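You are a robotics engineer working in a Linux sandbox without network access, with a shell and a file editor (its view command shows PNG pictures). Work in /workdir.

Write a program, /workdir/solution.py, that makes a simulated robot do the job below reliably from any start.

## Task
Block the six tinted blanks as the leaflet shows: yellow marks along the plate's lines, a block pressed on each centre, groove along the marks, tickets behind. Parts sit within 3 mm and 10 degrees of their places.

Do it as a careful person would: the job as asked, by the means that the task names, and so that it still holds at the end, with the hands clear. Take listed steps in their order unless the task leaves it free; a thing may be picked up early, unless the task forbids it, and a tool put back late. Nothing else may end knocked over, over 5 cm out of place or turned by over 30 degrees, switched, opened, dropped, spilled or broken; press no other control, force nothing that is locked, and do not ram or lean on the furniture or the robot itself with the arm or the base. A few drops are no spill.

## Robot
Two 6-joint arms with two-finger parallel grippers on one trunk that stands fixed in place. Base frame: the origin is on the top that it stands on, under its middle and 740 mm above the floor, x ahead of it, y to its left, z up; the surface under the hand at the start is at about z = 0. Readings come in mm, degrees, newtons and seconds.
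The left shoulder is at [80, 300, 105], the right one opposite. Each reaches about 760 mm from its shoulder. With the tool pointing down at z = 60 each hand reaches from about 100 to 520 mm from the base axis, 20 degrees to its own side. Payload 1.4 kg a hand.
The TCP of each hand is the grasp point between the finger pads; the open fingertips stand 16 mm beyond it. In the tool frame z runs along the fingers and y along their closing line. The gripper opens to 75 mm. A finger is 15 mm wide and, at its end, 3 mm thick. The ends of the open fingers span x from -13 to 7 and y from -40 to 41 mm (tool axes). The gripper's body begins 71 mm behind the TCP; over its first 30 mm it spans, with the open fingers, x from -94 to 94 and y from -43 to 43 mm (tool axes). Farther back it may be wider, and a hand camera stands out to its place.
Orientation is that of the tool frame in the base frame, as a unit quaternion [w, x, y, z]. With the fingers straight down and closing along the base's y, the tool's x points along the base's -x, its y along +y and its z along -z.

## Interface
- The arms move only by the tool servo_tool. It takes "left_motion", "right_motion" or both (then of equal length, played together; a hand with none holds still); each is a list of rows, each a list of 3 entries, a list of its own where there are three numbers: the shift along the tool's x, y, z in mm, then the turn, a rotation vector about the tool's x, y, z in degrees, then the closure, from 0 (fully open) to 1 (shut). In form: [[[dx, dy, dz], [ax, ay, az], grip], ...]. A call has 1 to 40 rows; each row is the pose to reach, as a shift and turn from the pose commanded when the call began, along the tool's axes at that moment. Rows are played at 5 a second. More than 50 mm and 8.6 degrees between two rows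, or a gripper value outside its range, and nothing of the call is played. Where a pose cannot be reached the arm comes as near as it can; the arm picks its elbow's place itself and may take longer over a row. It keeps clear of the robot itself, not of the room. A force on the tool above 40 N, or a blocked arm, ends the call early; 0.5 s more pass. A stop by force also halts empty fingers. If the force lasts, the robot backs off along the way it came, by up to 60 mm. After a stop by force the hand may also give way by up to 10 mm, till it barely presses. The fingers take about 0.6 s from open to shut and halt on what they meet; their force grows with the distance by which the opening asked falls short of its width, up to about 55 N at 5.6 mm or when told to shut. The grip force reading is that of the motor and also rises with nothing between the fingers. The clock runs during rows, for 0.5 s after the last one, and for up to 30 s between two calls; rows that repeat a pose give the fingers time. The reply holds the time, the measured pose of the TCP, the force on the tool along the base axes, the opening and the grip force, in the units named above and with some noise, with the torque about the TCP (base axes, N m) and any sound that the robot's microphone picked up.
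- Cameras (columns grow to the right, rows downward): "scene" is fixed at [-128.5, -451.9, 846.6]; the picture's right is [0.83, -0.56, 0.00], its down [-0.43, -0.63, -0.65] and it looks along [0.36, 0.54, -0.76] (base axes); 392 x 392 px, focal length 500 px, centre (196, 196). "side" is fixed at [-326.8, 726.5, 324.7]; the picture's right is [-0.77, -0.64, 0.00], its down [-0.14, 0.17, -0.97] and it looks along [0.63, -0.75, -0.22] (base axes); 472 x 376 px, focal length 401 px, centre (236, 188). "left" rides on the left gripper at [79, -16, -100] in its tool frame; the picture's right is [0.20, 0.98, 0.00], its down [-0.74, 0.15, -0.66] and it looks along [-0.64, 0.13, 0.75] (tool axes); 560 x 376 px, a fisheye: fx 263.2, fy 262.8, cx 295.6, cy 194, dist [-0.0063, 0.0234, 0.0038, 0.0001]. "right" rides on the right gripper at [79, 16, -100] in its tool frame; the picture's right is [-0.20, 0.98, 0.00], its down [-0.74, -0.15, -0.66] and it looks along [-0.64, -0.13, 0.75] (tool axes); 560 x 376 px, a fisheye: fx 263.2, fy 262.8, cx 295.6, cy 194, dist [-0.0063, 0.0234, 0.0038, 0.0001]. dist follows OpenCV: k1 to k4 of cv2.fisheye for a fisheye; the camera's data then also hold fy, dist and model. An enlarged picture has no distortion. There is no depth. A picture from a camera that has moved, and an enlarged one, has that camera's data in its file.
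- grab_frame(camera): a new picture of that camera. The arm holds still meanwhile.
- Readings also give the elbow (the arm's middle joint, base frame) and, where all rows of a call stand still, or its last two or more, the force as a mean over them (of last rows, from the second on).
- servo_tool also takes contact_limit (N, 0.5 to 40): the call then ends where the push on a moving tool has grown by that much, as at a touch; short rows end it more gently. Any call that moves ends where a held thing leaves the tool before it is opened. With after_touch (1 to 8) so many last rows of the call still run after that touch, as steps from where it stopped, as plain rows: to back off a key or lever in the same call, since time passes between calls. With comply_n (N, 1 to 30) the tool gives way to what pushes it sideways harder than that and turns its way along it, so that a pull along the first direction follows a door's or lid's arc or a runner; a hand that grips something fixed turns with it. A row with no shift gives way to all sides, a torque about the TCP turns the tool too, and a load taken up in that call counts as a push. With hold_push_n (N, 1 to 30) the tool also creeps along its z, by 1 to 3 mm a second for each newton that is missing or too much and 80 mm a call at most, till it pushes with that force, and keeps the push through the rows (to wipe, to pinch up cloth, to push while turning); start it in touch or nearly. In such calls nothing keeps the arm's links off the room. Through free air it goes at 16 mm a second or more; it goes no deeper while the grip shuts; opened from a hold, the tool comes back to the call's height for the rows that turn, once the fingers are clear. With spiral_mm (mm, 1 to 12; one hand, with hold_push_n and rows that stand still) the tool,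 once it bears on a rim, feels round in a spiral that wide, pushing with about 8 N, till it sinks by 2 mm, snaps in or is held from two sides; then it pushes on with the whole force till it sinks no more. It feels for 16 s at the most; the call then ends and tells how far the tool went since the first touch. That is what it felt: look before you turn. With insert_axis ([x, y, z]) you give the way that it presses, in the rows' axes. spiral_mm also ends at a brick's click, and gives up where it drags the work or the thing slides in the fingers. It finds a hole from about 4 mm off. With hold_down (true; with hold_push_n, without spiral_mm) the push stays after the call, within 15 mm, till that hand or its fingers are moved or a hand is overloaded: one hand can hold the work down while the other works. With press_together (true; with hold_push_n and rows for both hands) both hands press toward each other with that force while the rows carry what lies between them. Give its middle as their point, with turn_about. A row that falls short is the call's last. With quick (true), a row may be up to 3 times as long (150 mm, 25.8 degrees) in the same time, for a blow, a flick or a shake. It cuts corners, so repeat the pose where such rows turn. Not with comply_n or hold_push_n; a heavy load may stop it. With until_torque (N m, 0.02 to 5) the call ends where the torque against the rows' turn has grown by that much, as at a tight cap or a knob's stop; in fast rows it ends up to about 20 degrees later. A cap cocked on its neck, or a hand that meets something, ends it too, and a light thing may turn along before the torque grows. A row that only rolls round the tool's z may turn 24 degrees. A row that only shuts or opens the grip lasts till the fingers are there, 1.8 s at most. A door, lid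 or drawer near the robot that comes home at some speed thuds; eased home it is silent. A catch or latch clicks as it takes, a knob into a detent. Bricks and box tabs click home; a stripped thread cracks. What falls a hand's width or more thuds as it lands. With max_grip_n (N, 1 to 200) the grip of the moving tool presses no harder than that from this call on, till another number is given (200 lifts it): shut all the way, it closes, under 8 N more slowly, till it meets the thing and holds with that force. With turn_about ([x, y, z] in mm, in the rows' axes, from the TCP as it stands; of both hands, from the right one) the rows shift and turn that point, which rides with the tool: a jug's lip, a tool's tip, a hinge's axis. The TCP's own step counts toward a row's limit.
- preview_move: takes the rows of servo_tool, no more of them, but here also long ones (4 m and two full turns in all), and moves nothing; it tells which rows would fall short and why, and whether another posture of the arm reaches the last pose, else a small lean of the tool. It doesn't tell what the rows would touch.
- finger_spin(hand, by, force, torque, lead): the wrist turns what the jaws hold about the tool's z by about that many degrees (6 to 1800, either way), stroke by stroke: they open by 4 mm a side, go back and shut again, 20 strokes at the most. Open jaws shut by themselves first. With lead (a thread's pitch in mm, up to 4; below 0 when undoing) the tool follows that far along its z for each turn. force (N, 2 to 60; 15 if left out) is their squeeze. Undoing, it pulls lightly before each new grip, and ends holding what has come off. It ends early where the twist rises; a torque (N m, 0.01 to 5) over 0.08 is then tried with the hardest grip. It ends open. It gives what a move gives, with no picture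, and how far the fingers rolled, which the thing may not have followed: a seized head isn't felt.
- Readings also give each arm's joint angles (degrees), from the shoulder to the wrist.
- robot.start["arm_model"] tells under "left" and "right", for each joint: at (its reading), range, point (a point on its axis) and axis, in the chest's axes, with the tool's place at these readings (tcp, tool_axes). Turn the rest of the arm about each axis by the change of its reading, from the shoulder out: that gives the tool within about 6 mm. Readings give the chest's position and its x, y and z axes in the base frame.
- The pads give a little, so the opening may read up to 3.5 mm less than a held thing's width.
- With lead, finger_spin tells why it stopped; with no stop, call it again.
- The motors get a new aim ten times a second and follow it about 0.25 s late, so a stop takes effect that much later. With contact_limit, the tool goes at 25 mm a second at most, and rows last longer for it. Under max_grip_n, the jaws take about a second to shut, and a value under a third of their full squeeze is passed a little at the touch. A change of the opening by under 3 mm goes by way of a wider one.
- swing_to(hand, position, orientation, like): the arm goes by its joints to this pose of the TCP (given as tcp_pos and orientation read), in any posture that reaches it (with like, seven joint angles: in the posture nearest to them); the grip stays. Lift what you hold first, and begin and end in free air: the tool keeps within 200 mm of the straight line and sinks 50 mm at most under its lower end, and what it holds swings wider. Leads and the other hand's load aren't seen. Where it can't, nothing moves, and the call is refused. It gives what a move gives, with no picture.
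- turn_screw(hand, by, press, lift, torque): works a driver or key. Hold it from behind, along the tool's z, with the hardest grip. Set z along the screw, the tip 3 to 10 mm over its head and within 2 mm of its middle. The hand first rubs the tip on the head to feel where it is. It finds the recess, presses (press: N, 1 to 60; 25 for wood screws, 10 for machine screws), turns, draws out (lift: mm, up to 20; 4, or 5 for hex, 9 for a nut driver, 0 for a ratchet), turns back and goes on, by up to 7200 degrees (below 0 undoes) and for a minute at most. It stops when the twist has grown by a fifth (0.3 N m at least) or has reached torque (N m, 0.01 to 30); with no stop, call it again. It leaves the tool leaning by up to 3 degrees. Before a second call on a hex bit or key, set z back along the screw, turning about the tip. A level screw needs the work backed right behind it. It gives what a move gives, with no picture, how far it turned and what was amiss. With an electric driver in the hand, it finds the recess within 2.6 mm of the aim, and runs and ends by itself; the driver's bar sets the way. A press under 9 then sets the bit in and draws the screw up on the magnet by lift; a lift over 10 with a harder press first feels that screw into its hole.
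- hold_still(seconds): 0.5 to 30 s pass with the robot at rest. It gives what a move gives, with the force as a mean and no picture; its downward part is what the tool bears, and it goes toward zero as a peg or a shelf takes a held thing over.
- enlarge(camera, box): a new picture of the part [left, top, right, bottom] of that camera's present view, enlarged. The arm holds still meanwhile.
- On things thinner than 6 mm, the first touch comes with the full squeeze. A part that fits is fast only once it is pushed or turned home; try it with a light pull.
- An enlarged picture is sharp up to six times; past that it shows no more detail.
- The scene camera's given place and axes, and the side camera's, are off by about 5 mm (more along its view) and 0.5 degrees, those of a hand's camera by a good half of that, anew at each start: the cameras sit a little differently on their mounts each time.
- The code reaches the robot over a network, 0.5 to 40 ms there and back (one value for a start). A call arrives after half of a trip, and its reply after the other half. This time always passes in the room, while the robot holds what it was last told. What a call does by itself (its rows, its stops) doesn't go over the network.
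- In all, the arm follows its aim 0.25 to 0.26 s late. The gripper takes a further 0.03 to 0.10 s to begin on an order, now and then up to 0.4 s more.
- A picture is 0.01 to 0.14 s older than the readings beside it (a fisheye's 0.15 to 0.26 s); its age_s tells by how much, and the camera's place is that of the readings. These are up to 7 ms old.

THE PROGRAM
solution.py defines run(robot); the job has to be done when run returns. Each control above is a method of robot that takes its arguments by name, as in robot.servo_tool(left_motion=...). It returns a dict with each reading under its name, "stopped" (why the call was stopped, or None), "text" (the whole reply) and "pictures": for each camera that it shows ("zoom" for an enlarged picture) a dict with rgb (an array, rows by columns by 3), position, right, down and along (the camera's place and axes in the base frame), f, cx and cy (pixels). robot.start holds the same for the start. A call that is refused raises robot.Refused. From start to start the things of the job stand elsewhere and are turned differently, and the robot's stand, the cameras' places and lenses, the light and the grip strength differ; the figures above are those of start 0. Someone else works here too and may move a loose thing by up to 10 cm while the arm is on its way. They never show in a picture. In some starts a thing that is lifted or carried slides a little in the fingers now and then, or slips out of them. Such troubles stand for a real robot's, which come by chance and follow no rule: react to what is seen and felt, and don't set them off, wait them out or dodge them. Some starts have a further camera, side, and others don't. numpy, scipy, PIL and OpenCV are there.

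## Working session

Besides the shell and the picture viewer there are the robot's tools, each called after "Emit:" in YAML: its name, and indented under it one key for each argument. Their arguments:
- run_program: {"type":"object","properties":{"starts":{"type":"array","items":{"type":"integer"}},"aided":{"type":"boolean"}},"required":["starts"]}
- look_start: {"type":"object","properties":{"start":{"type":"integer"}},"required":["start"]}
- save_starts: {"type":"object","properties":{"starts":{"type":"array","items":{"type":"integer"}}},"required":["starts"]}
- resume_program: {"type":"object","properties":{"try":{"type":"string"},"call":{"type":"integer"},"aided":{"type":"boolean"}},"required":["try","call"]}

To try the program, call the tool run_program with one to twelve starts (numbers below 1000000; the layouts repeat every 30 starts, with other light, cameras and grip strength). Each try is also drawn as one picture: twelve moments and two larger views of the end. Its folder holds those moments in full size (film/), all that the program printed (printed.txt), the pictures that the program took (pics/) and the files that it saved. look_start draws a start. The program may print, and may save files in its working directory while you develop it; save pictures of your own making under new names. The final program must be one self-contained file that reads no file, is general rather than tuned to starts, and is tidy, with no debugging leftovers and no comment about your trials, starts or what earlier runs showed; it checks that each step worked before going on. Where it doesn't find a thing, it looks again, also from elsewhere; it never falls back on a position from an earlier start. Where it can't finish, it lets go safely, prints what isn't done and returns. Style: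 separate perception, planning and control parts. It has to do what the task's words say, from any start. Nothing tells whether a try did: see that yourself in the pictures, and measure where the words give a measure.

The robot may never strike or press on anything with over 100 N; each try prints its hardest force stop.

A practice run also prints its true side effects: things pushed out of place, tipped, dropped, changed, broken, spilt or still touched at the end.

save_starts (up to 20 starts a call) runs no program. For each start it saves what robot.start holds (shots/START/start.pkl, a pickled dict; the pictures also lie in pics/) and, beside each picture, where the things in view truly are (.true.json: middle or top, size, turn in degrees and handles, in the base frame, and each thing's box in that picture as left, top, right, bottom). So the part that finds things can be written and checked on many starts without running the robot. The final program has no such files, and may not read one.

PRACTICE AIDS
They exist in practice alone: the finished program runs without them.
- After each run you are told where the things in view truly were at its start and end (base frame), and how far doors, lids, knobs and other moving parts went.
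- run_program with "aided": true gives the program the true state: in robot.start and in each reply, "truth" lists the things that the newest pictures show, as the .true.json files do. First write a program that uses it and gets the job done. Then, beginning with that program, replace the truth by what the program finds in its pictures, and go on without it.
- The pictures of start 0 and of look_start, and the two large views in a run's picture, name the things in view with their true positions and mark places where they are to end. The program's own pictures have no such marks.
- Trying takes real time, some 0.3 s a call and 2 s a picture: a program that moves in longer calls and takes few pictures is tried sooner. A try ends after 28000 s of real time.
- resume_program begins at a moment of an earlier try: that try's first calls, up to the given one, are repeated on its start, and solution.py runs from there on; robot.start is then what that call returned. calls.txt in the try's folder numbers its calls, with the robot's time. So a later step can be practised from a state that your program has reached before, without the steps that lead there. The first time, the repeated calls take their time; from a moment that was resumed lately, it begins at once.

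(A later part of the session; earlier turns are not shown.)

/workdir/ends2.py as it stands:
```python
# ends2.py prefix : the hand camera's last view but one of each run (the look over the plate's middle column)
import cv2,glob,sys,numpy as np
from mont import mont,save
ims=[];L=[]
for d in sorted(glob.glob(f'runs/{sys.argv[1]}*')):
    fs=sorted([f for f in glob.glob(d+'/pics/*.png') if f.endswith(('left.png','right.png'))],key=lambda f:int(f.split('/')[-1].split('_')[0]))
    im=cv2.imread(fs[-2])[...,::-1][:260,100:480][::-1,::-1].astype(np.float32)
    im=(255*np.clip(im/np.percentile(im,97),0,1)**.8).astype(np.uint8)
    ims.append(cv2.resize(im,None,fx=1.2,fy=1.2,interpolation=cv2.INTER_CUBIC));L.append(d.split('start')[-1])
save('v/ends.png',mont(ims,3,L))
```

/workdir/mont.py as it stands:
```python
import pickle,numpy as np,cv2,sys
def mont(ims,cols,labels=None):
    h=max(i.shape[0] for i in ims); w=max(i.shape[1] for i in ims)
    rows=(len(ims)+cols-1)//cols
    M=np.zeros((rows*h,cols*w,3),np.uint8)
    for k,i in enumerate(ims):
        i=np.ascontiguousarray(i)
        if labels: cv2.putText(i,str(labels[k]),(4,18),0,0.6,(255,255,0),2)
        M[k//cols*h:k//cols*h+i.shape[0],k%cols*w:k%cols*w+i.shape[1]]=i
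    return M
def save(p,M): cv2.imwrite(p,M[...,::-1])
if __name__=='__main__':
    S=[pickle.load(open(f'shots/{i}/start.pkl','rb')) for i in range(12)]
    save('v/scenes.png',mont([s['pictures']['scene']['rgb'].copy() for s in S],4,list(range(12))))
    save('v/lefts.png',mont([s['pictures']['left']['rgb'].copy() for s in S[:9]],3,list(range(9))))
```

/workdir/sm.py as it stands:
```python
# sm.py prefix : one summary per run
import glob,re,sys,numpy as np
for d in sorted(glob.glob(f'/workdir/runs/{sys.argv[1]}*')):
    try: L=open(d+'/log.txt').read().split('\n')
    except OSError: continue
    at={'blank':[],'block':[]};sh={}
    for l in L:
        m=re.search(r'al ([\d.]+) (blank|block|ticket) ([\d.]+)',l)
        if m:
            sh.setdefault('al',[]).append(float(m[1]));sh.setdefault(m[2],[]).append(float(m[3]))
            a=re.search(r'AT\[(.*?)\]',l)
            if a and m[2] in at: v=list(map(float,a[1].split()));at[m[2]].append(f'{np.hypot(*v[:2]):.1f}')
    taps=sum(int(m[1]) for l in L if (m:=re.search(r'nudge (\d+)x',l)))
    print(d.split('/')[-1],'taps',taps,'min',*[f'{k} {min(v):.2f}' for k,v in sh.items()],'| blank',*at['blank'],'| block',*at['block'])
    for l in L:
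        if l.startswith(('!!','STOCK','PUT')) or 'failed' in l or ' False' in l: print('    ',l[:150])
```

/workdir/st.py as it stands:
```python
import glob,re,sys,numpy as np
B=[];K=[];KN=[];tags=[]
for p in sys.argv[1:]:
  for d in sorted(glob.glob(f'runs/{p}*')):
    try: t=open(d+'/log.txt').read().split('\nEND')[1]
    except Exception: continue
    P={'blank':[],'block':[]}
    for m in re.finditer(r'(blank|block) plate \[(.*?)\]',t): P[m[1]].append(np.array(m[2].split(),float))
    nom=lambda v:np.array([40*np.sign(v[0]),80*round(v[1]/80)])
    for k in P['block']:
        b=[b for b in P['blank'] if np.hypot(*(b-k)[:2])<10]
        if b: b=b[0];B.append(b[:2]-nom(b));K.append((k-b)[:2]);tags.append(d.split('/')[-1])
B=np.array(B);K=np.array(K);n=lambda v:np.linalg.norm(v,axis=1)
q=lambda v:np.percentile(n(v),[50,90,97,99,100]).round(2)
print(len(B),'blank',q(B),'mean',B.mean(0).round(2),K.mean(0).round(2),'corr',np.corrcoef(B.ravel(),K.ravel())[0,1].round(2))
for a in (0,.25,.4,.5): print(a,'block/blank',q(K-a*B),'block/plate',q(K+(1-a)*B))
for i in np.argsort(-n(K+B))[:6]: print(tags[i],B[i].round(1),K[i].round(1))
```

Emit:
run_program:
  starts: [303,305,306,308,148,322,324,327,333,336,341,347]

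```text
start 303: the program ran to its end; ended at 672 s after 605 calls; force stops 0; side effects: none; picture: runs/038_start303/film.png
truly, at the start (base frame, mm): tinted blank middle [252.0, 287.0, 24.0], turned -56.0 degrees; edging block middle [238.0, 364.0, 16.0], turned -91.0 degrees; tinted blank middle [455.0, -113.0, 24.0], turned -140.0 degrees; edging block middle [270.0, -188.0, 16.0], turned -90.0 degrees; job ticket middle [440.0, 349.0, 33.0], turned -91.0 degrees; tinted blank middle [285.0, -111.0, 24.0], turned -10.0 degrees; edging block middle [283.0, 363.0, 16.0], turned -91.0 degrees; tinted blank middle [337.0, 285.0, 24.0], turned -116.0 degrees; edging block middle [315.0, -189.0, 16.0], turned -90.0 degrees; job ticket middle [475.0, 348.0, 33.0], turned -91.0 degrees; tinted blank middle [422.0, 284.0, 24.0], turned -31.0 degrees; edging block middle [333.0, 349.0, 16.0], turned 75.0 degrees; tinted blank middle [370.0, -112.0, 24.0], turned -70.0 degrees; edging block middle [360.0, -189.0, 16.0], turned -90.0 degrees; job ticket middle [370.0, 350.0, 33.0], turned -91.0 degrees; right safety lens middle [358.0, -306.0, 23.0], turned -90.0 degrees
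truly, at the end (base frame, mm): tinted blank middle [393.0, 166.0, 26.0], turned -90.0 degrees; edging block middle [313.0, 5.0, 36.0], turned -86.0 degrees; tinted blank middle [313.0, 166.0, 26.0], turned -90.0 degrees; edging block middle [395.0, 84.0, 36.0], turned -90.0 degrees; job ticket middle [454.0, 166.0, 35.0], turned -90.0 degrees; tinted blank middle [394.0, 85.0, 26.0], turned 90.0 degrees; edging block middle [312.0, 85.0, 36.0], turned -90.0 degrees; tinted blank middle [312.0, 86.0, 26.0], turned -90.0 degrees; edging block middle [393.0, 167.0, 36.0], turned -91.0 degrees; job ticket middle [452.0, 85.0, 35.0], turned -90.0 degrees; tinted blank middle [313.0, 5.0, 26.0], turned -85.0 degrees; edging block middle [313.0, 166.0, 36.0], turned 89.0 degrees; tinted blank middle [392.0, 5.0, 26.0], turned 90.0 degrees; edging block middle [392.0, 5.0, 36.0], turned 90.0 degrees; job ticket middle [453.0, 6.0, 35.0], turned -90.0 degrees; blank board middle [347.0, 319.0, 11.0], turned -91.0 degrees
truly, parts that move: teal right temple turns from 0 (shut) to 89 (open) degrees: 0 at the start, 0 to 0 on the way, 0 at the end; left frame hinge turns from 0 (shut) to 80 (open) degrees: 0 at the start, 0 to 0 on the way, 0 at the end

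start 305: the program ran to its end; ended at 1448 s after 1293 calls; force stops 0; side effects: none; picture: runs/038_start305/film.png
truly, at the start (base frame, mm): tinted blank middle [229.0, 226.0, 24.0], turned -51.0 degrees; edging block middle [210.0, 301.0, 16.0], turned -86.0 degrees; tinted blank middle [338.0, -150.0, 24.0], turned -146.0 degrees; edging block middle [127.0, -224.0, 16.0], turned 142.0 degrees; job ticket middle [412.0, 302.0, 33.0], turned -86.0 degrees; tinted blank middle [169.0, -131.0, 24.0], turned -16.0 degrees; edging block middle [255.0, 304.0, 16.0], turned -86.0 degrees; tinted blank middle [314.0, 231.0, 24.0], turned -111.0 degrees; edging block middle [175.0, -225.0, 16.0], turned 163.0 degrees; job ticket middle [447.0, 304.0, 33.0], turned -86.0 degrees; tinted blank middle [399.0, 236.0, 24.0], turned -26.0 degrees; edging block middle [300.0, 307.0, 16.0], turned -86.0 degrees; tinted blank middle [254.0, -141.0, 24.0], turned -76.0 degrees; edging block middle [235.0, -216.0, 16.0], turned -96.0 degrees; job ticket middle [342.0, 298.0, 33.0], turned -86.0 degrees; nose piece middle [401.0, -355.0, 14.0], turned -90.0 degrees
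truly, at the end (base frame, mm): tinted blank middle [342.0, 115.0, 26.0], turned -90.0 degrees; edging block middle [263.0, -45.0, 36.0], turned -91.0 degrees; tinted blank middle [263.0, 114.0, 26.0], turned 89.0 degrees; edging block middle [128.0, -224.0, 16.0], turned 142.0 degrees; job ticket middle [411.0, 302.0, 33.0], turned -86.0 degrees; tinted blank middle [343.0, 36.0, 26.0], turned -90.0 degrees; edging block middle [262.0, 36.0, 36.0], turned -91.0 degrees; tinted blank middle [263.0, 36.0, 26.0], turned -90.0 degrees; edging block middle [343.0, -45.0, 36.0], turned -91.0 degrees; job ticket middle [444.0, 304.0, 33.0], turned -86.0 degrees; tinted blank middle [342.0, -45.0, 26.0], turned 89.0 degrees; edging block middle [263.0, 114.0, 36.0], turned -91.0 degrees; tinted blank middle [262.0, -45.0, 26.0], turned 89.0 degrees; edging block middle [343.0, 37.0, 36.0], turned 90.0 degrees; job ticket middle [341.0, 297.0, 33.0], turned -86.0 degrees; blank board middle [260.0, -175.0, 10.0], turned -96.0 degrees
truly, parts that move: teal right temple turns from 0 (shut) to 89 (open) degrees: 0 at the start, 0 to 0 on the way, 0 at the end
Trying again for the block on the back grey blank: the left arm stopped: left hand out of reach, approached as far as the arm can
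Starting over: the left arm stopped: left hand out of reach, approached as far as the arm can
Trying again for the block on the back grey blank: the blue block could not be steered over its blank
Trying again for the block on the back grey blank: the blue block could not be steered over its blank
Trying again for the block on the back grey blank: the left arm stopped: left hand out of reach, approached as far as the arm can
Starting over: the left arm stopped: left hand out of reach, approached as far as the arm can
Starting over: the left arm stopped: left hand out of reach, approached as far as the arm can
Not done: the block on the back grey blank
Not done: the grey ticket
Not done: the brown ticket
Not done: the green ticket

start 306: the program ran to its end; ended at 622 s after 573 calls; force stops 0; side effects: none; picture: runs/038_start306/film.png
truly, at the start (base frame, mm): tinted blank middle [204.0, 589.0, 24.0], turned -56.0 degrees; edging block middle [190.0, 666.0, 16.0], turned -91.0 degrees; tinted blank middle [428.0, 168.0, 24.0], turned -141.0 degrees; edging block middle [224.0, 104.0, 16.0], turned -15.0 degrees; job ticket middle [392.0, 650.0, 33.0], turned -91.0 degrees; tinted blank middle [258.0, 172.0, 24.0], turned -11.0 degrees; edging block middle [233.0, 673.0, 16.0], turned 81.0 degrees; tinted blank middle [289.0, 587.0, 24.0], turned -116.0 degrees; edging block middle [286.0, 95.0, 16.0], turned -91.0 degrees; job ticket middle [427.0, 649.0, 33.0], turned -91.0 degrees; tinted blank middle [374.0, 585.0, 24.0], turned -31.0 degrees; edging block middle [280.0, 664.0, 16.0], turned -91.0 degrees; tinted blank middle [343.0, 170.0, 24.0], turned -71.0 degrees; edging block middle [331.0, 94.0, 16.0], turned -91.0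 degrees; job ticket middle [322.0, 651.0, 33.0], turned -91.0 degrees; right frame hinge middle [366.0, -254.0, 42.0], turned to 0.0 degrees (shut 0.0, open 80.0)
truly, at the end (base frame, mm): tinted blank middle [313.0, 464.0, 26.0], turned -90.0 degrees; edging block middle [313.0, 465.0, 36.0], turned -90.0 degrees; tinted blank middle [392.0, 465.0, 26.0], turned -90.0 degrees; edging block middle [392.0, 464.0, 36.0], turned 90.0 degrees; job ticket middle [453.0, 464.0, 35.0], turned -90.0 degrees; tinted blank middle [392.0, 384.0, 26.0], turned 90.0 degrees; edging block middle [312.0, 385.0, 36.0], turned 89.0 degrees; tinted blank middle [313.0, 384.0, 26.0], turned -90.0 degrees; edging block middle [393.0, 384.0, 36.0], turned -91.0 degrees; job ticket middle [452.0, 384.0, 35.0], turned -90.0 degrees; tinted blank middle [312.0, 306.0, 26.0], turned -91.0 degrees; edging block middle [312.0, 305.0, 36.0], turned 89.0 degrees; tinted blank middle [392.0, 305.0, 26.0], turned -90.0 degrees; edging block middle [391.0, 306.0, 36.0], turned -91.0 degrees; job ticket middle [453.0, 304.0, 35.0], turned -90.0 degrees; left side shield middle [270.0, -364.0, 29.0], turned -90.0 degrees
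truly, parts that move: right frame hinge turns from 0 (shut) to 80 (open) degrees: 0 at the start, 0 to 0 on the way, 0 at the end

start 308: the program ran to its end; ended at 778 s after 720 calls; force stops 0; side effects: none; picture: runs/038_start308/film.png
truly, at the start (base frame, mm): tinted blank middle [256.0, 279.0, 24.0], turned -51.0 degrees; edging block middle [236.0, 355.0, 16.0], turned -86.0 degrees; tinted blank middle [435.0, -122.0, 24.0], turned -139.0 degrees; edging block middle [252.0, -203.0, 16.0], turned -89.0 degrees; job ticket middle [439.0, 356.0, 33.0], turned -86.0 degrees; tinted blank middle [265.0, -126.0, 24.0], turned -9.0 degrees; edging block middle [281.0, 358.0, 16.0], turned -86.0 degrees; tinted blank middle [341.0, 284.0, 24.0], turned -111.0 degrees; edging block middle [297.0, -202.0, 16.0], turned -89.0 degrees; job ticket middle [474.0, 358.0, 33.0], turned -86.0 degrees; tinted blank middle [426.0, 290.0, 24.0], turned -26.0 degrees; edging block middle [326.0, 361.0, 16.0], turned -86.0 degrees; tinted blank middle [350.0, -124.0, 24.0], turned -69.0 degrees; edging block middle [342.0, -201.0, 16.0], turned -89.0 degrees; job ticket middle [369.0, 351.0, 33.0], turned -86.0 degrees; right safety lens middle [358.0, -306.0, 23.0], turned -90.0 degrees
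truly, at the end (base frame, mm): tinted blank middle [392.0, 165.0, 26.0], turned -90.0 degrees; edging block middle [312.0, 167.0, 36.0], turned -90.0 degrees; tinted blank middle [313.0, 166.0, 26.0], turned -90.0 degrees; edging block middle [393.0, 83.0, 36.0], turned -90.0 degrees; job ticket middle [453.0, 164.0, 35.0], turned -90.0 degrees; tinted blank middle [393.0, 84.0, 26.0], turned 91.0 degrees; edging block middle [311.0, 5.0, 36.0], turned -91.0 degrees; tinted blank middle [312.0, 85.0, 26.0], turned -90.0 degrees; edging block middle [392.0, 165.0, 36.0], turned -90.0 degrees; job ticket middle [453.0, 84.0, 35.0], turned -90.0 degrees; tinted blank middle [312.0, 5.0, 26.0], turned -91.0 degrees; edging block middle [312.0, 86.0, 36.0], turned -91.0 degrees; tinted blank middle [394.0, 4.0, 26.0], turned -90.0 degrees; edging block middle [393.0, 5.0, 36.0], turned 91.0 degrees; job ticket middle [454.0, 6.0, 35.0], turned -90.0 degrees; blank board middle [348.0, 319.0, 11.0], turned -86.0 degrees
truly, parts that move: left frame hinge turns from 0 (shut) to 80 (open) degrees: 0 at the start, 0 to 0 on the way, 0 at the end; teal right temple turns from 0 (shut) to 89 (open) degrees: 0 at the start, 0 to 0 on the way, 0 at the end
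Trying again for the block on the back grey blank: the blue block is not where it was

start 148: the program ran to its end; ended at 641 s after 579 calls; force stops 0; side effects: none; picture: runs/038_start148/film.png
truly, at the start (base frame, mm): tinted blank middle [274.0, 233.0, 24.0], turned -56.0 degrees; edging block middle [260.0, 311.0, 16.0], turned -91.0 degrees; tinted blank middle [333.0, -148.0, 24.0], turned -148.0 degrees; edging block middle [140.0, -200.0, 16.0], turned -98.0 degrees; job ticket middle [462.0, 296.0, 33.0], turned -91.0 degrees; tinted blank middle [165.0, -126.0, 24.0], turned -18.0 degrees; edging block middle [305.0, 310.0, 16.0], turned -91.0 degrees; tinted blank middle [359.0, 232.0, 24.0], turned -116.0 degrees; edging block middle [184.0, -206.0, 16.0], turned -98.0 degrees; job ticket middle [497.0, 295.0, 33.0], turned -91.0 degrees; tinted blank middle [444.0, 231.0, 24.0], turned -31.0 degrees; edging block middle [350.0, 309.0, 16.0], turned -91.0 degrees; tinted blank middle [249.0, -137.0, 24.0], turned -78.0 degrees; edging block middle [229.0, -212.0, 16.0], turned -98.0 degrees; job ticket middle [392.0, 297.0, 33.0], turned -91.0 degrees; blank board middle [370.0, 266.0, 11.0], turned -91.0 degrees
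truly, at the end (base frame, mm): tinted blank middle [312.0, 115.0, 26.0], turned -91.0 degrees; edging block middle [312.0, 115.0, 36.0], turned -91.0 degrees; tinted blank middle [392.0, 115.0, 26.0], turned -90.0 degrees; edging block middle [392.0, 116.0, 36.0], turned -90.0 degrees; job ticket middle [453.0, 115.0, 35.0], turned -90.0 degrees; tinted blank middle [393.0, 35.0, 26.0], turned -90.0 degrees; edging block middle [312.0, 36.0, 36.0], turned -90.0 degrees; tinted blank middle [313.0, 36.0, 26.0], turned -90.0 degrees; edging block middle [392.0, 35.0, 36.0], turned 90.0 degrees; job ticket middle [453.0, 35.0, 35.0], turned -90.0 degrees; tinted blank middle [313.0, -45.0, 26.0], turned -91.0 degrees; edging block middle [313.0, -45.0, 36.0], turned -92.0 degrees; tinted blank middle [393.0, -46.0, 26.0], turned -90.0 degrees; edging block middle [392.0, -46.0, 36.0], turned 90.0 degrees; job ticket middle [453.0, -44.0, 35.0], turned -90.0 degrees; blank board middle [369.0, 266.0, 11.0], turned -91.0 degrees
truly, parts that move: teal right temple turns from 0 (shut) to 89 (open) degrees: 0 at the start, 0 to 0 on the way, 0 at the end

start 322: the program ran to its end; ended at 753 s after 671 calls; force stops 0; side effects: none; picture: runs/038_start322/film.png
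truly, at the start (base frame, mm): tinted blank middle [292.0, 272.0, 24.0], turned -53.0 degrees; edging block middle [275.0, 349.0, 16.0], turned -88.0 degrees; tinted blank middle [355.0, -105.0, 24.0], turned -132.0 degrees; edging block middle [183.0, -208.0, 16.0], turned -82.0 degrees; job ticket middle [477.0, 343.0, 33.0], turned -88.0 degrees; tinted blank middle [187.0, -130.0, 24.0], turned -2.0 degrees; edging block middle [320.0, 350.0, 16.0], turned -88.0 degrees; tinted blank middle [377.0, 275.0, 24.0], turned -113.0 degrees; edging block middle [228.0, -201.0, 16.0], turned -82.0 degrees; job ticket middle [512.0, 344.0, 33.0], turned -88.0 degrees; tinted blank middle [462.0, 278.0, 24.0], turned -28.0 degrees; edging block middle [367.0, 369.0, 16.0], turned 108.0 degrees; tinted blank middle [271.0, -117.0, 24.0], turned -62.0 degrees; edging block middle [282.0, -196.0, 16.0], turned -101.0 degrees; job ticket middle [407.0, 341.0, 33.0], turned -88.0 degrees; blank board middle [386.0, 309.0, 11.0], turned -88.0 degrees
truly, at the end (base frame, mm): tinted blank middle [312.0, 166.0, 26.0], turned -90.0 degrees; edging block middle [312.0, 165.0, 36.0], turned -91.0 degrees; tinted blank middle [392.0, 165.0, 26.0], turned -90.0 degrees; edging block middle [394.0, 85.0, 36.0], turned 90.0 degrees; job ticket middle [453.0, 166.0, 35.0], turned -90.0 degrees; tinted blank middle [393.0, 86.0, 26.0], turned 90.0 degrees; edging block middle [312.0, 86.0, 36.0], turned -90.0 degrees; tinted blank middle [312.0, 85.0, 26.0], turned -90.0 degrees; edging block middle [391.0, 165.0, 36.0], turned 90.0 degrees; job ticket middle [453.0, 85.0, 35.0], turned -90.0 degrees; tinted blank middle [313.0, 6.0, 26.0], turned -91.0 degrees; edging block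 middle [312.0, 5.0, 36.0], turned -91.0 degrees; tinted blank middle [392.0, 5.0, 26.0], turned -90.0 degrees; edging block middle [392.0, 7.0, 36.0], turned -90.0 degrees; job ticket middle [453.0, 6.0, 35.0], turned -90.0 degrees; blank board middle [385.0, 310.0, 11.0], turned -88.0 degrees
truly, parts that move: teal right temple turns from 0 (shut) to 89 (open) degrees: 0 at the start, 0 to 0 on the way, 0 at the end; left frame hinge turns from 0 (shut) to 80 (open) degrees: 0 at the start, 0 to 0 on the way, 0 at the end; teal left temple turns from 0 (shut) to 89 (open) degrees: 0 at the start, 0 to 0 on the way, 0 at the end

start 324: the program ran to its end; ended at 678 s after 621 calls; force stops 0; side effects: none; picture: runs/038_start324/film.png
truly, at the start (base frame, mm): tinted blank middle [269.0, 232.0, 24.0], turned -61.0 degrees; edging block middle [262.0, 311.0, 16.0], turned -96.0 degrees; tinted blank middle [412.0, -169.0, 24.0], turned -147.0 degrees; edging block middle [219.0, -223.0, 16.0], turned -97.0 degrees; job ticket middle [461.0, 278.0, 33.0], turned -96.0 degrees; tinted blank middle [243.0, -149.0, 24.0], turned -17.0 degrees; edging block middle [306.0, 306.0, 16.0], turned -96.0 degrees; tinted blank middle [353.0, 224.0, 24.0], turned -121.0 degrees; edging block middle [264.0, -229.0, 16.0], turned -97.0 degrees; job ticket middle [496.0, 274.0, 33.0], turned -96.0 degrees; tinted blank middle [438.0, 215.0, 24.0], turned -36.0 degrees; edging block middle [351.0, 301.0, 16.0], turned -96.0 degrees; tinted blank middle [327.0, -159.0, 24.0], turned -77.0 degrees; edging block middle [308.0, -234.0, 16.0], turned -97.0 degrees; job ticket middle [392.0, 285.0, 33.0], turned -96.0 degrees; blank board middle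 [366.0, 256.0, 11.0], turned -96.0 degrees
truly, at the end (base frame, mm): tinted blank middle [392.0, 115.0, 26.0], turned -90.0 degrees; edging block middle [313.0, 116.0, 36.0], turned -90.0 degrees; tinted blank middle [313.0, 115.0, 26.0], turned -90.0 degrees; edging block middle [392.0, 115.0, 36.0], turned -90.0 degrees; job ticket middle [453.0, 115.0, 35.0], turned -90.0 degrees; tinted blank middle [393.0, 36.0, 26.0], turned 90.0 degrees; edging block middle [312.0, 35.0, 36.0], turned -90.0 degrees; tinted blank middle [312.0, 36.0, 26.0], turned -90.0 degrees; edging block middle [393.0, -45.0, 36.0], turned -91.0 degrees; job ticket middle [453.0, 36.0, 35.0], turned -90.0 degrees; tinted blank middle [312.0, -45.0, 26.0], turned -91.0 degrees; edging block middle [312.0, -44.0, 36.0], turned -91.0 degrees; tinted blank middle [393.0, -45.0, 26.0], turned -90.0 degrees; edging block middle [394.0, 36.0, 36.0], turned 90.0 degrees; job ticket middle [453.0, -44.0, 35.0], turned -90.0 degrees; blank board middle [367.0, 257.0, 11.0], turned -96.0 degrees
truly, parts that move: teal right temple turns from 0 (shut) to 89 (open) degrees: 0 at the start, 0 to 0 on the way, 0 at the end

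start 327: the program ran to its end; ended at 681 s after 585 calls; force stops 0; side effects: none; picture: runs/038_start327/film.png
truly, at the start (base frame, mm): tinted blank middle [284.0, 292.0, 24.0], turned -58.0 degrees; edging block middle [273.0, 370.0, 16.0], turned -93.0 degrees; tinted blank middle [440.0, -123.0, 24.0], turned -135.0 degrees; edging block middle [262.0, -216.0, 16.0], turned -85.0 degrees; job ticket middle [474.0, 347.0, 33.0], turned -93.0 degrees; tinted blank middle [270.0, -138.0, 24.0], turned -5.0 degrees; edging block middle [326.0, 368.0, 16.0], turned 80.0 degrees; tinted blank middle [369.0, 288.0, 24.0], turned -118.0 degrees; edging block middle [307.0, -212.0, 16.0], turned -85.0 degrees; job ticket middle [509.0, 345.0, 33.0], turned -93.0 degrees; tinted blank middle [454.0, 283.0, 24.0], turned -33.0 degrees; edging block middle [363.0, 365.0, 16.0], turned -93.0 degrees; tinted blank middle [355.0, -130.0, 24.0], turned -65.0 degrees; edging block middle [352.0, -208.0, 16.0], turned -85.0 degrees; job ticket middle [405.0, 351.0, 33.0], turned -93.0 degrees; right safety lens middle [358.0, -306.0, 23.0], turned -90.0 degrees
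truly, at the end (base frame, mm): tinted blank middle [392.0, 165.0, 26.0], turned -90.0 degrees; edging block middle [313.0, 165.0, 36.0], turned -91.0 degrees; tinted blank middle [313.0, 164.0, 26.0], turned -90.0 degrees; edging block middle [392.0, 166.0, 36.0], turned -91.0 degrees; job ticket middle [453.0, 165.0, 35.0], turned -90.0 degrees; tinted blank middle [394.0, 86.0, 26.0], turned 89.0 degrees; edging block middle [312.0, 5.0, 36.0], turned 90.0 degrees; tinted blank middle [313.0, 87.0, 26.0], turned 89.0 degrees; edging block middle [392.0, 6.0, 36.0], turned 90.0 degrees; job ticket middle [453.0, 86.0, 35.0], turned -90.0 degrees; tinted blank middle [393.0, 5.0, 26.0], turned -90.0 degrees; edging block middle [313.0, 85.0, 36.0], turned 89.0 degrees; tinted blank middle [312.0, 5.0, 26.0], turned -90.0 degrees; edging block middle [394.0, 86.0, 36.0], turned -90.0 degrees; job ticket middle [453.0, 5.0, 35.0], turned -90.0 degrees; blank board middle [380.0, 321.0, 11.0], turned -93.0 degrees
truly, parts that move: teal right temple turns from 0 (shut) to 89 (open) degrees: 0 at the start, 0 to 0 on the way, 0 at the end

start 333: the program ran to its end; ended at 634 s after 577 calls; force stops 0; side effects: none; picture: runs/038_start333/film.png
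truly, at the start (base frame, mm): tinted blank middle [252.0, 287.0, 24.0], turned -56.0 degrees; edging block middle [238.0, 364.0, 16.0], turned -91.0 degrees; tinted blank middle [455.0, -113.0, 24.0], turned -140.0 degrees; edging block middle [270.0, -188.0, 16.0], turned -90.0 degrees; job ticket middle [440.0, 349.0, 33.0], turned -91.0 degrees; tinted blank middle [285.0, -111.0, 24.0], turned -10.0 degrees; edging block middle [283.0, 363.0, 16.0], turned -91.0 degrees; tinted blank middle [337.0, 285.0, 24.0], turned -116.0 degrees; edging block middle [315.0, -189.0, 16.0], turned -90.0 degrees; job ticket middle [475.0, 348.0, 33.0], turned -91.0 degrees; tinted blank middle [422.0, 284.0, 24.0], turned -31.0 degrees; edging block middle [333.0, 349.0, 16.0], turned 75.0 degrees; tinted blank middle [370.0, -112.0, 24.0], turned -70.0 degrees; edging block middle [360.0, -189.0, 16.0], turned -90.0 degrees; job ticket middle [370.0, 350.0, 33.0], turned -91.0 degrees; right safety lens middle [358.0, -306.0, 23.0], turned -90.0 degrees
truly, at the end (base frame, mm): tinted blank middle [393.0, 165.0, 26.0], turned -90.0 degrees; edging block middle [312.0, 5.0, 36.0], turned 89.0 degrees; tinted blank middle [314.0, 164.0, 26.0], turned -90.0 degrees; edging block middle [393.0, 84.0, 36.0], turned -91.0 degrees; job ticket middle [453.0, 166.0, 35.0], turned -90.0 degrees; tinted blank middle [392.0, 85.0, 26.0], turned 90.0 degrees; edging block middle [313.0, 86.0, 36.0], turned -90.0 degrees; tinted blank middle [313.0, 85.0, 26.0], turned -90.0 degrees; edging block middle [393.0, 165.0, 36.0], turned -91.0 degrees; job ticket middle [452.0, 85.0, 35.0], turned -90.0 degrees; tinted blank middle [313.0, 5.0, 26.0], turned -91.0 degrees; edging block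 middle [313.0, 165.0, 36.0], turned 89.0 degrees; tinted blank middle [393.0, 4.0, 26.0], turned -90.0 degrees; edging block middle [393.0, 4.0, 36.0], turned 90.0 degrees; job ticket middle [454.0, 5.0, 35.0], turned -90.0 degrees; blank board middle [347.0, 319.0, 11.0], turned -91.0 degrees
truly, parts that move: teal right temple turns from 0 (shut) to 89 (open) degrees: 0 at the start, 0 to 0 on the way, 0 at the end; left frame hinge turns from 0 (shut) to 80 (open) degrees: 0 at the start, 0 to 0 on the way, 0 at the end

start 336: the program ran to its end; ended at 704 s after 625 calls; force stops 0; side effects: none; picture: runs/038_start336/film.png
truly, at the start (base frame, mm): tinted blank middle [204.0, 589.0, 24.0], turned -56.0 degrees; edging block middle [190.0, 666.0, 16.0], turned -91.0 degrees; tinted blank middle [428.0, 168.0, 24.0], turned -141.0 degrees; edging block middle [224.0, 104.0, 16.0], turned -15.0 degrees; job ticket middle [392.0, 650.0, 33.0], turned -91.0 degrees; tinted blank middle [258.0, 172.0, 24.0], turned -11.0 degrees; edging block middle [233.0, 673.0, 16.0], turned 81.0 degrees; tinted blank middle [289.0, 587.0, 24.0], turned -116.0 degrees; edging block middle [286.0, 95.0, 16.0], turned -91.0 degrees; job ticket middle [427.0, 649.0, 33.0], turned -91.0 degrees; tinted blank middle [374.0, 585.0, 24.0], turned -31.0 degrees; edging block middle [280.0, 664.0, 16.0], turned -91.0 degrees; tinted blank middle [343.0, 170.0, 24.0], turned -71.0 degrees; edging block middle [331.0, 94.0, 16.0], turned -91.0 degrees; job ticket middle [322.0, 651.0, 33.0], turned -91.0 degrees; right frame hinge middle [366.0, -254.0, 42.0], turned to 0.0 degrees (shut 0.0, open 80.0)
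truly, at the end (base frame, mm): tinted blank middle [313.0, 464.0, 26.0], turned -90.0 degrees; edging block middle [313.0, 465.0, 36.0], turned -90.0 degrees; tinted blank middle [392.0, 465.0, 26.0], turned -90.0 degrees; edging block middle [392.0, 466.0, 36.0], turned -90.0 degrees; job ticket middle [453.0, 464.0, 35.0], turned -90.0 degrees; tinted blank middle [392.0, 385.0, 26.0], turned 90.0 degrees; edging block middle [313.0, 306.0, 36.0], turned -92.0 degrees; tinted blank middle [313.0, 384.0, 26.0], turned -90.0 degrees; edging block middle [392.0, 385.0, 36.0], turned -90.0 degrees; job ticket middle [453.0, 384.0, 35.0], turned -90.0 degrees; tinted blank middle [312.0, 306.0, 26.0], turned -91.0 degrees; edging block middle [312.0, 385.0, 36.0], turned -90.0 degrees; tinted blank middle [392.0, 305.0, 26.0], turned -90.0 degrees; edging block middle [392.0, 306.0, 36.0], turned -90.0 degrees; job ticket middle [453.0, 306.0, 35.0], turned -90.0 degrees; left side shield middle [270.0, -364.0, 29.0], turned -90.0 degrees
truly, parts that move: right frame hinge turns from 0 (shut) to 80 (open) degrees: 0 at the start, 0 to 0 on the way, 0 at the end

start 341: the program ran to its end; ended at 648 s after 605 calls; force stops 0; side effects: none; picture: runs/038_start341/film.png
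truly, at the start (base frame, mm): tinted blank middle [229.0, 363.0, 24.0], turned -48.0 degrees; edging block middle [205.0, 438.0, 16.0], turned -83.0 degrees; tinted blank middle [392.0, -1.0, 24.0], turned -143.0 degrees; edging block middle [190.0, -73.0, 16.0], turned -60.0 degrees; job ticket middle [407.0, 449.0, 33.0], turned -83.0 degrees; tinted blank middle [222.0, 8.0, 24.0], turned -13.0 degrees; edging block middle [249.0, 443.0, 16.0], turned -83.0 degrees; tinted blank middle [313.0, 373.0, 24.0], turned -108.0 degrees; edging block middle [248.0, -70.0, 16.0], turned -93.0 degrees; job ticket middle [442.0, 453.0, 33.0], turned -83.0 degrees; tinted blank middle [397.0, 383.0, 24.0], turned -23.0 degrees; edging block middle [294.0, 448.0, 16.0], turned -83.0 degrees; tinted blank middle [307.0, 3.0, 24.0], turned -73.0 degrees; edging block middle [308.0, -69.0, 16.0], turned 26.0 degrees; job ticket middle [337.0, 441.0, 33.0], turned -83.0 degrees; left frame hinge middle [366.0, -316.0, 42.0], turned to 0.0 degrees (shut 0.0, open 80.0)
truly, at the end (base frame, mm): tinted blank middle [312.0, 265.0, 26.0], turned -91.0 degrees; edging block middle [312.0, 265.0, 36.0], turned -91.0 degrees; tinted blank middle [392.0, 265.0, 26.0], turned -90.0 degrees; edging block middle [392.0, 265.0, 36.0], turned -88.0 degrees; job ticket middle [453.0, 266.0, 35.0], turned -90.0 degrees; tinted blank middle [392.0, 185.0, 26.0], turned 90.0 degrees; edging block middle [313.0, 106.0, 36.0], turned 88.0 degrees; tinted blank middle [312.0, 186.0, 26.0], turned -90.0 degrees; edging block middle [393.0, 184.0, 36.0], turned -90.0 degrees; job ticket middle [453.0, 186.0, 35.0], turned -90.0 degrees; tinted blank middle [313.0, 105.0, 26.0], turned -91.0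 degrees; edging block middle [312.0, 186.0, 36.0], turned -91.0 degrees; tinted blank middle [393.0, 106.0, 26.0], turned -90.0 degrees; edging block middle [393.0, 106.0, 36.0], turned 90.0 degrees; job ticket middle [453.0, 106.0, 35.0], turned -90.0 degrees; frame front middle [351.0, -385.0, 28.0], turned -90.0 degrees
truly, parts that move: left frame hinge turns from 0 (shut) to 80 (open) degrees: 0 at the start, 0 to 0 on the way, 0 at the end; teal right temple turns from 0 (shut) to 89 (open) degrees: 0 at the start, 0 to 0 on the way, 0 at the end
Trying again for the block on the back grey blank: the left arm stopped: stopped in row 3 (left hand): the held thing left the tool; the commanded pose is now the measured one

start 347: the program ran to its end; ended at 606 s after 564 calls; force stops 0; side effects: none; picture: runs/038_start347/film.png
truly, at the start (base frame, mm): tinted blank middle [156.0, 569.0, 24.0], turned -55.0 degrees; edging block middle [141.0, 646.0, 16.0], turned -90.0 degrees; tinted blank middle [375.0, 202.0, 24.0], turned -136.0 degrees; edging block middle [196.0, 112.0, 16.0], turned -86.0 degrees; job ticket middle [343.0, 636.0, 33.0], turned -90.0 degrees; tinted blank middle [205.0, 190.0, 24.0], turned -6.0 degrees; edging block middle [186.0, 646.0, 16.0], turned -90.0 degrees; tinted blank middle [241.0, 570.0, 24.0], turned -115.0 degrees; edging block middle [240.0, 115.0, 16.0], turned -86.0 degrees; job ticket middle [378.0, 636.0, 33.0], turned -90.0 degrees; tinted blank middle [326.0, 570.0, 24.0], turned -30.0 degrees; edging block middle [231.0, 647.0, 16.0], turned -90.0 degrees; tinted blank middle [290.0, 196.0, 24.0], turned -66.0 degrees; edging block middle [285.0, 119.0, 16.0], turned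 -86.0 degrees; job ticket middle [273.0, 635.0, 33.0], turned -90.0 degrees; right frame hinge middle [366.0, -254.0, 42.0], turned to 0.0 degrees (shut 0.0, open 80.0)
truly, at the end (base frame, mm): tinted blank middle [312.0, 465.0, 26.0], turned -90.0 degrees; edging block middle [312.0, 466.0, 36.0], turned -92.0 degrees; tinted blank middle [392.0, 465.0, 26.0], turned -90.0 degrees; edging block middle [392.0, 466.0, 36.0], turned -90.0 degrees; job ticket middle [453.0, 464.0, 35.0], turned -90.0 degrees; tinted blank middle [394.0, 385.0, 26.0], turned 90.0 degrees; edging block middle [313.0, 385.0, 36.0], turned -91.0 degrees; tinted blank middle [313.0, 384.0, 26.0], turned -91.0 degrees; edging block middle [394.0, 385.0, 36.0], turned -91.0 degrees; job ticket middle [454.0, 385.0, 35.0], turned -90.0 degrees; tinted blank middle [312.0, 305.0, 26.0], turned -90.0 degrees; edging block middle [313.0, 306.0, 36.0], turned 89.0 degrees; tinted blank middle [393.0, 305.0, 26.0], turned -90.0 degrees; edging block middle [392.0, 305.0, 36.0], turned -90.0 degrees; job ticket middle [453.0, 306.0, 35.0], turned -90.0 degrees; left side shield middle [270.0, -364.0, 29.0], turned -90.0 degrees
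truly, parts that move: right frame hinge turns from 0 (shut) to 80 (open) degrees: 0 at the start, 0 to 0 on the way, 0 at the end
```

```bash
cd /workdir; python3 sm.py 038; python3 st.py 038; python3 ends2.py 038; grep -n "Trying\|Starting\|Setback\|transfer" runs/038_start305/log.txt | head -60
```

```text
038_start148 taps 76 min al 0.67 blank 0.78 block 0.77 ticket 0.73 | blank 1.0 0.3 0.7 0.3 0.3 1.4 | block 0.5 0.6 0.5 0.8 0.9 0.9
038_start303 taps 94 min al 0.63 blank 0.85 block 0.68 ticket 0.67 | blank 1.3 1.0 1.0 1.3 0.5 0.6 | block 1.3 0.6 0.9 1.2 0.5 0.1
038_start305 taps 570 min al 0.65 blank 0.85 block 0.66 | blank 0.8 0.7 0.5 0.9 0.5 0.5 | block 1.3 0.3 0.1 0.2 3.1 3.0 1.1
     STOCK #29 ['block'] []
     !! setback #404 the left arm stopped: left hand out of reach, approached as far as the arm can
     STOCK #406 ['block'] [127 -224]
     !! setback #407 the left arm stopped: left hand out of reach, approached as far as the arm can
     !! setback #825 the blue block could not be steered over its blank
     PUT BACK #825
     STOCK #859 ['block'] [344 118 235 -216]
     !! setback #1218 the blue block could not be steered over its blank
     PUT BACK #1218
     STOCK #1241 ['block'] [346 112 234 -214]
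     !! setback #1287 the left arm stopped: left hand out of reach, approached as far as the arm can
     STOCK #1289 ['block'] [127 -223]
     !! setback #1290 the left arm stopped: left hand out of reach, approached as far as the arm can
     !! setback #1292 the left arm stopped: left hand out of reach, approached as far as the arm can
     !! setback #1293 the left arm stopped: left hand out of reach, approached as far as the arm can
038_start306 taps 52 min al 0.60 blank 0.84 block 0.71 ticket 0.64 | blank 1.5 0.8 1.2 0.8 0.9 0.9 | block 1.1 0.3 0.8 0.8 0.3 0.6
     STOCK #29 ['ticket'] []
038_start308 taps 141 min al 0.60 blank 0.81 block 0.13 ticket 0.73 | blank 0.9 0.7 1.0 1.1 1.2 0.3 | block 1.3 1.3 0.5 2.1 0.2 0.4
     !! setback #405 the blue block is not where it was
     STOCK #407 ['block'] [296 -202]
038_start322 taps 127 min al 0.67 blank 0.82 block 0.85 ticket 0.78 | blank 1.1 1.2 0.7 1.4 1.0 0.7 | block 1.1 0.4 0.6 0.9 2.0 1.1
038_start324 taps 102 min al 0.65 blank 0.79 block 0.71 ticket 0.70 | blank 0.6 0.1 0.8 0.9 0.4 1.0 | block 0.3 1.4 0.4 0.1 0.7 1.0
038_start327 taps 76 min al 0.62 blank 0.84 block 0.73 ticket 0.71 | blank 1.1 1.3 1.0 1.3 0.9 0.7 | block 0.4 0.6 0.6 1.1 0.5 2.5
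038_start333 taps 76 min al 0.64 blank 0.85 block 0.69 ticket 0.87 | blank 0.9 0.9 0.6 0.2 0.6 1.0 | block 0.7 0.6 0.4 1.0 1.5 0.5
038_start336 taps 80 min al 0.61 blank 0.86 block 0.81 ticket 0.65 | blank 0.8 1.1 0.8 1.3 1.2 0.9 | block 0.8 0.9 0.7 0.4 0.4 1.1
     STOCK #31 ['ticket'] []
038_start341 taps 75 min al 0.65 blank 0.75 block 0.73 ticket 0.80 | blank 1.2 1.2 0.4 0.5 0.9 0.6 | block 0.4 0.2 1.0 0.5 0.2 1.2
     !! setback #359 the left arm stopped: stopped in row 3 (left hand): the held thing left the tool; the commanded pose is now the measured one
     STOCK #361 ['block'] [397 273]
038_start347 taps 56 min al 0.66 blank 0.83 block 0.85 ticket 0.79 | blank 1.9 1.0 0.7 0.2 0.6 0.9 | block 0.4 0.4 0.7 1.3 0.7 0.8
     STOCK #31 ['ticket'] []
71 blank [0.92 1.36 1.51 1.55 1.6 ] mean [-0.34  0.03] [0.02 0.04] corr -0.38
0 block/blank [0.57 1.04 1.1  1.16 1.26] block/plate [0.82 1.36 1.87 2.03 2.1 ]
0.25 block/blank [0.69 1.2  1.33 1.38 1.39] block/plate [0.68 1.13 1.59 1.72 1.88]
0.4 block/blank [0.84 1.33 1.54 1.57 1.6 ] block/plate [0.61 1.04 1.43 1.54 1.74]
0.5 block/blank [0.91 1.42 1.68 1.7  1.75] block/plate [0.58 0.98 1.32 1.44 1.66]
038_start322 [-0.9  0.5] [-1.2 -0.4]
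038_start308 [ 0.6 -1.4] [-0.6 -0.6]
038_start308 [0.  1.2] [-0.6  0.6]
038_start324 [0.3 1.3] [0.1 0.3]
038_start327 [1.1 0.6] [-0.4  0.8]
038_start308 [-1.2 -0.5] [-0.2  0.1]
```

View /workdir/v/ends.png

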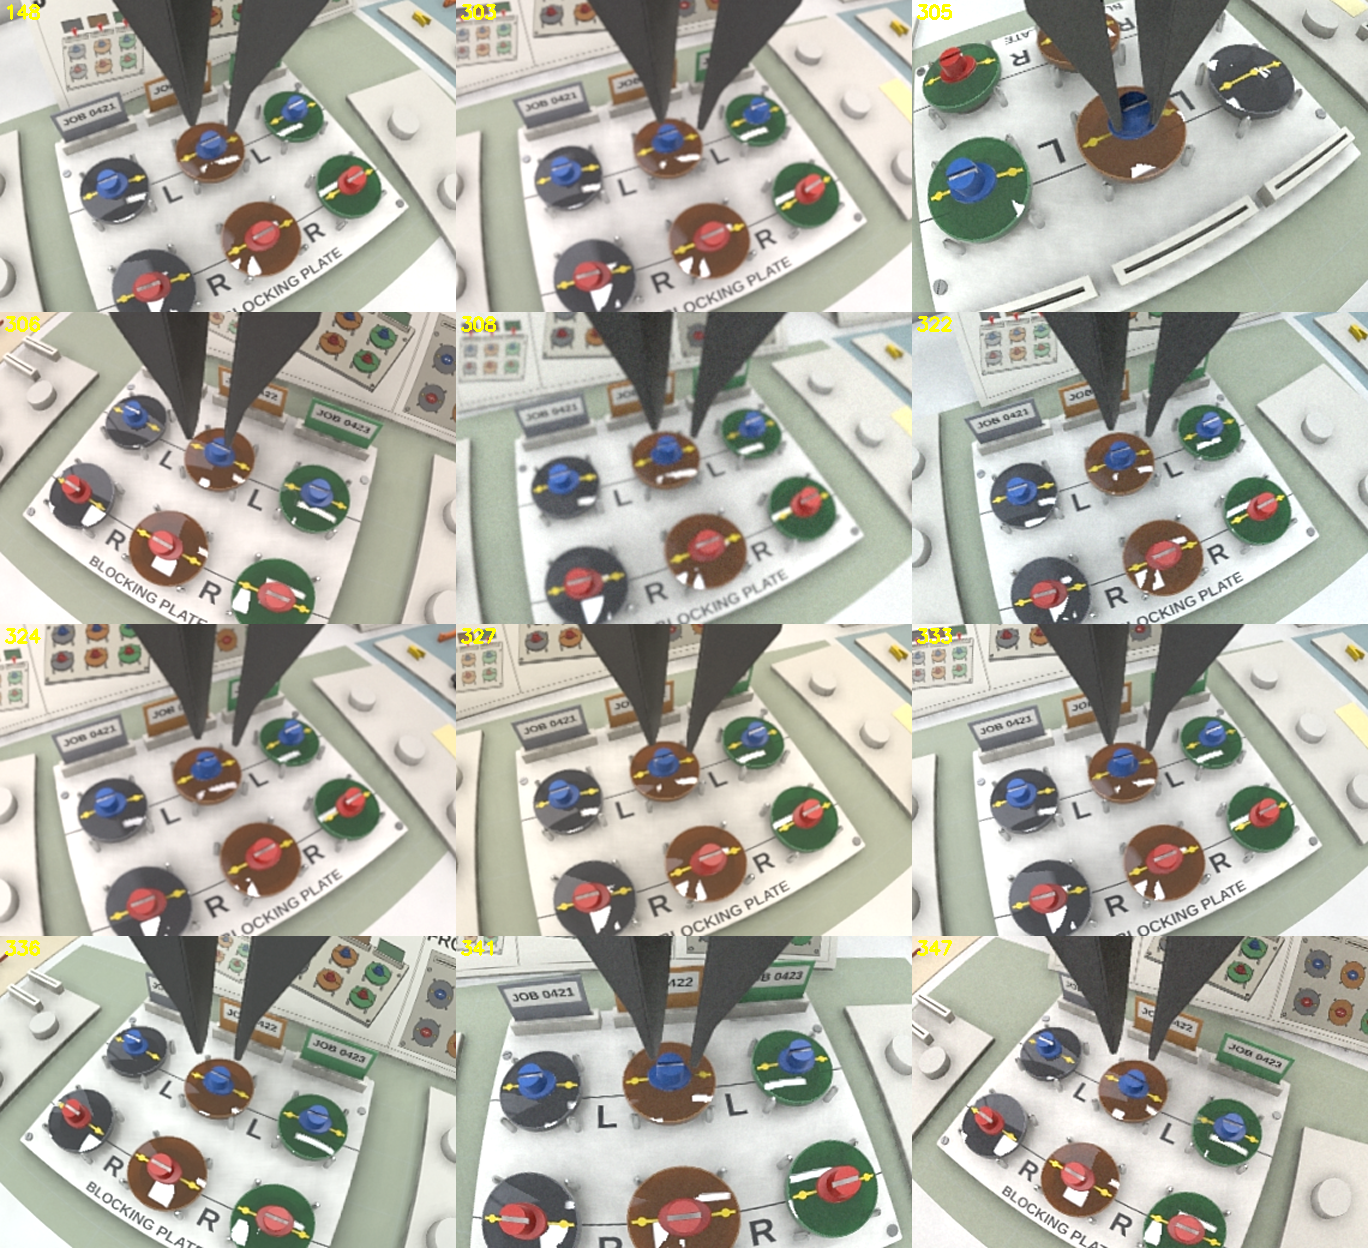

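```bash
cd /workdir; grep -n "setback\|STOCK\|PUT BACK\|PLAN\|==" runs/038_start305/log.txt | head -80; cat tq.py; python3 tq.py 038_start305 400 408 2>&1 | head -150
```

```text
22:STOCK #29 ['block'] []
168:!! setback #404 the left arm stopped: left hand out of reach, approached as far as the arm can
169:STOCK #406 ['block'] [127 -224]
170:!! setback #407 the left arm stopped: left hand out of reach, approached as far as the arm can
282:!! setback #825 the blue block could not be steered over its blank
283:PUT BACK #825
296:STOCK #859 ['block'] [344 118 235 -216]
389:!! setback #1218 the blue block could not be steered over its blank
390:PUT BACK #1218
399:STOCK #1241 ['block'] [346 112 234 -214]
418:!! setback #1287 the left arm stopped: left hand out of reach, approached as far as the arm can
419:STOCK #1289 ['block'] [127 -223]
420:!! setback #1290 the left arm stopped: left hand out of reach, approached as far as the arm can
421:!! setback #1292 the left arm stopped: left hand out of reach, approached as far as the arm can
422:!! setback #1293 the left arm stopped: left hand out of reach, approached as far as the arm can
# tq.py run first last : aims (joint space, integrated from the rows) against the readings; no pictures loaded
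import sys,glob,pickle
from dev import *
d=sorted(glob.glob(f'/workdir/runs/*{sys.argv[1]}*'))[-1]
S,C=pickle.load(open(d+'/rec.pkl','rb'))
K={s:Kinematics(S,s) for s in('left','right')}
for i in range(int(sys.argv[2]),int(sys.argv[3])+1):
    n,k,r=C[i-1]
    if n!='servo_tool': continue
    s='left' if 'left_motion' in k else 'right'
    R=np.array([a+b for a,b,c in k[s+'_motion']])
    if isinstance(r,tuple): print(i,'REFUSED',R[0],len(R)); continue
    print(i,r[s+'_tcp_pos'],np.array(r[s+'_joint angles'])[Kinematics.JOINTS],'w',r[s+'_grip_width'],'F',r[s+'_contact_force'],len(R),R[-1],[ (a,b) for a,b in r.items() if not a.startswith(('left','right','chest')) and a not in('time','text','pictures') and b])
400 [185.2, -129.2, 108.8] [67.8 40.5 53.8 74.6 79.2 20.1] w 28.6 F [-1.8, 5.3, -1.5] 22 [119.07  -5.01 -22.31  17.99   8.82  94.1 ] []
401 [128.1, -219.7, 66.7] [ 79.   47.7  51.6  59.7  68.6 -43.8] w 28.6 F [1.0, -5.4, 1.6] 21 [-22.35 -89.13  58.98  12.7  -10.75  76.5 ] []
404 [128.4, -219.4, 65.6] [ 79.   47.7  51.9  59.6  68.6 -44.3] w 28.6 F [-0.4, -0.1, -0.2] 3 [24.72  3.   33.02  2.5   1.4   1.6 ] []
405 [128.2, -219.5, 65.1] [ 79.   47.7  52.1  59.4  68.6 -44.3] w 28.6 F [1.3, -3.0, 1.0] 3 [ 0.02 -0.01  0.02 -0.02 -0.02  0.01] []
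406 [128.1, -218.7, 88.1] [ 79.   48.1  46.   64.8  68.4 -44.4] w 28.6 F [-0.8, 5.4, -3.2] 5 [ -6.9   -1.16 -15.05   0.86   0.85  -0.31] []
407 [112.1, -168.4, 135.0] [83.1 43.3 42.  77.1 86.6 -7.1] w 28.6 F [0.8, -2.1, -0.5] 14 [  0.11 -52.69 -77.04 -19.37  11.62 -42.14] []
```

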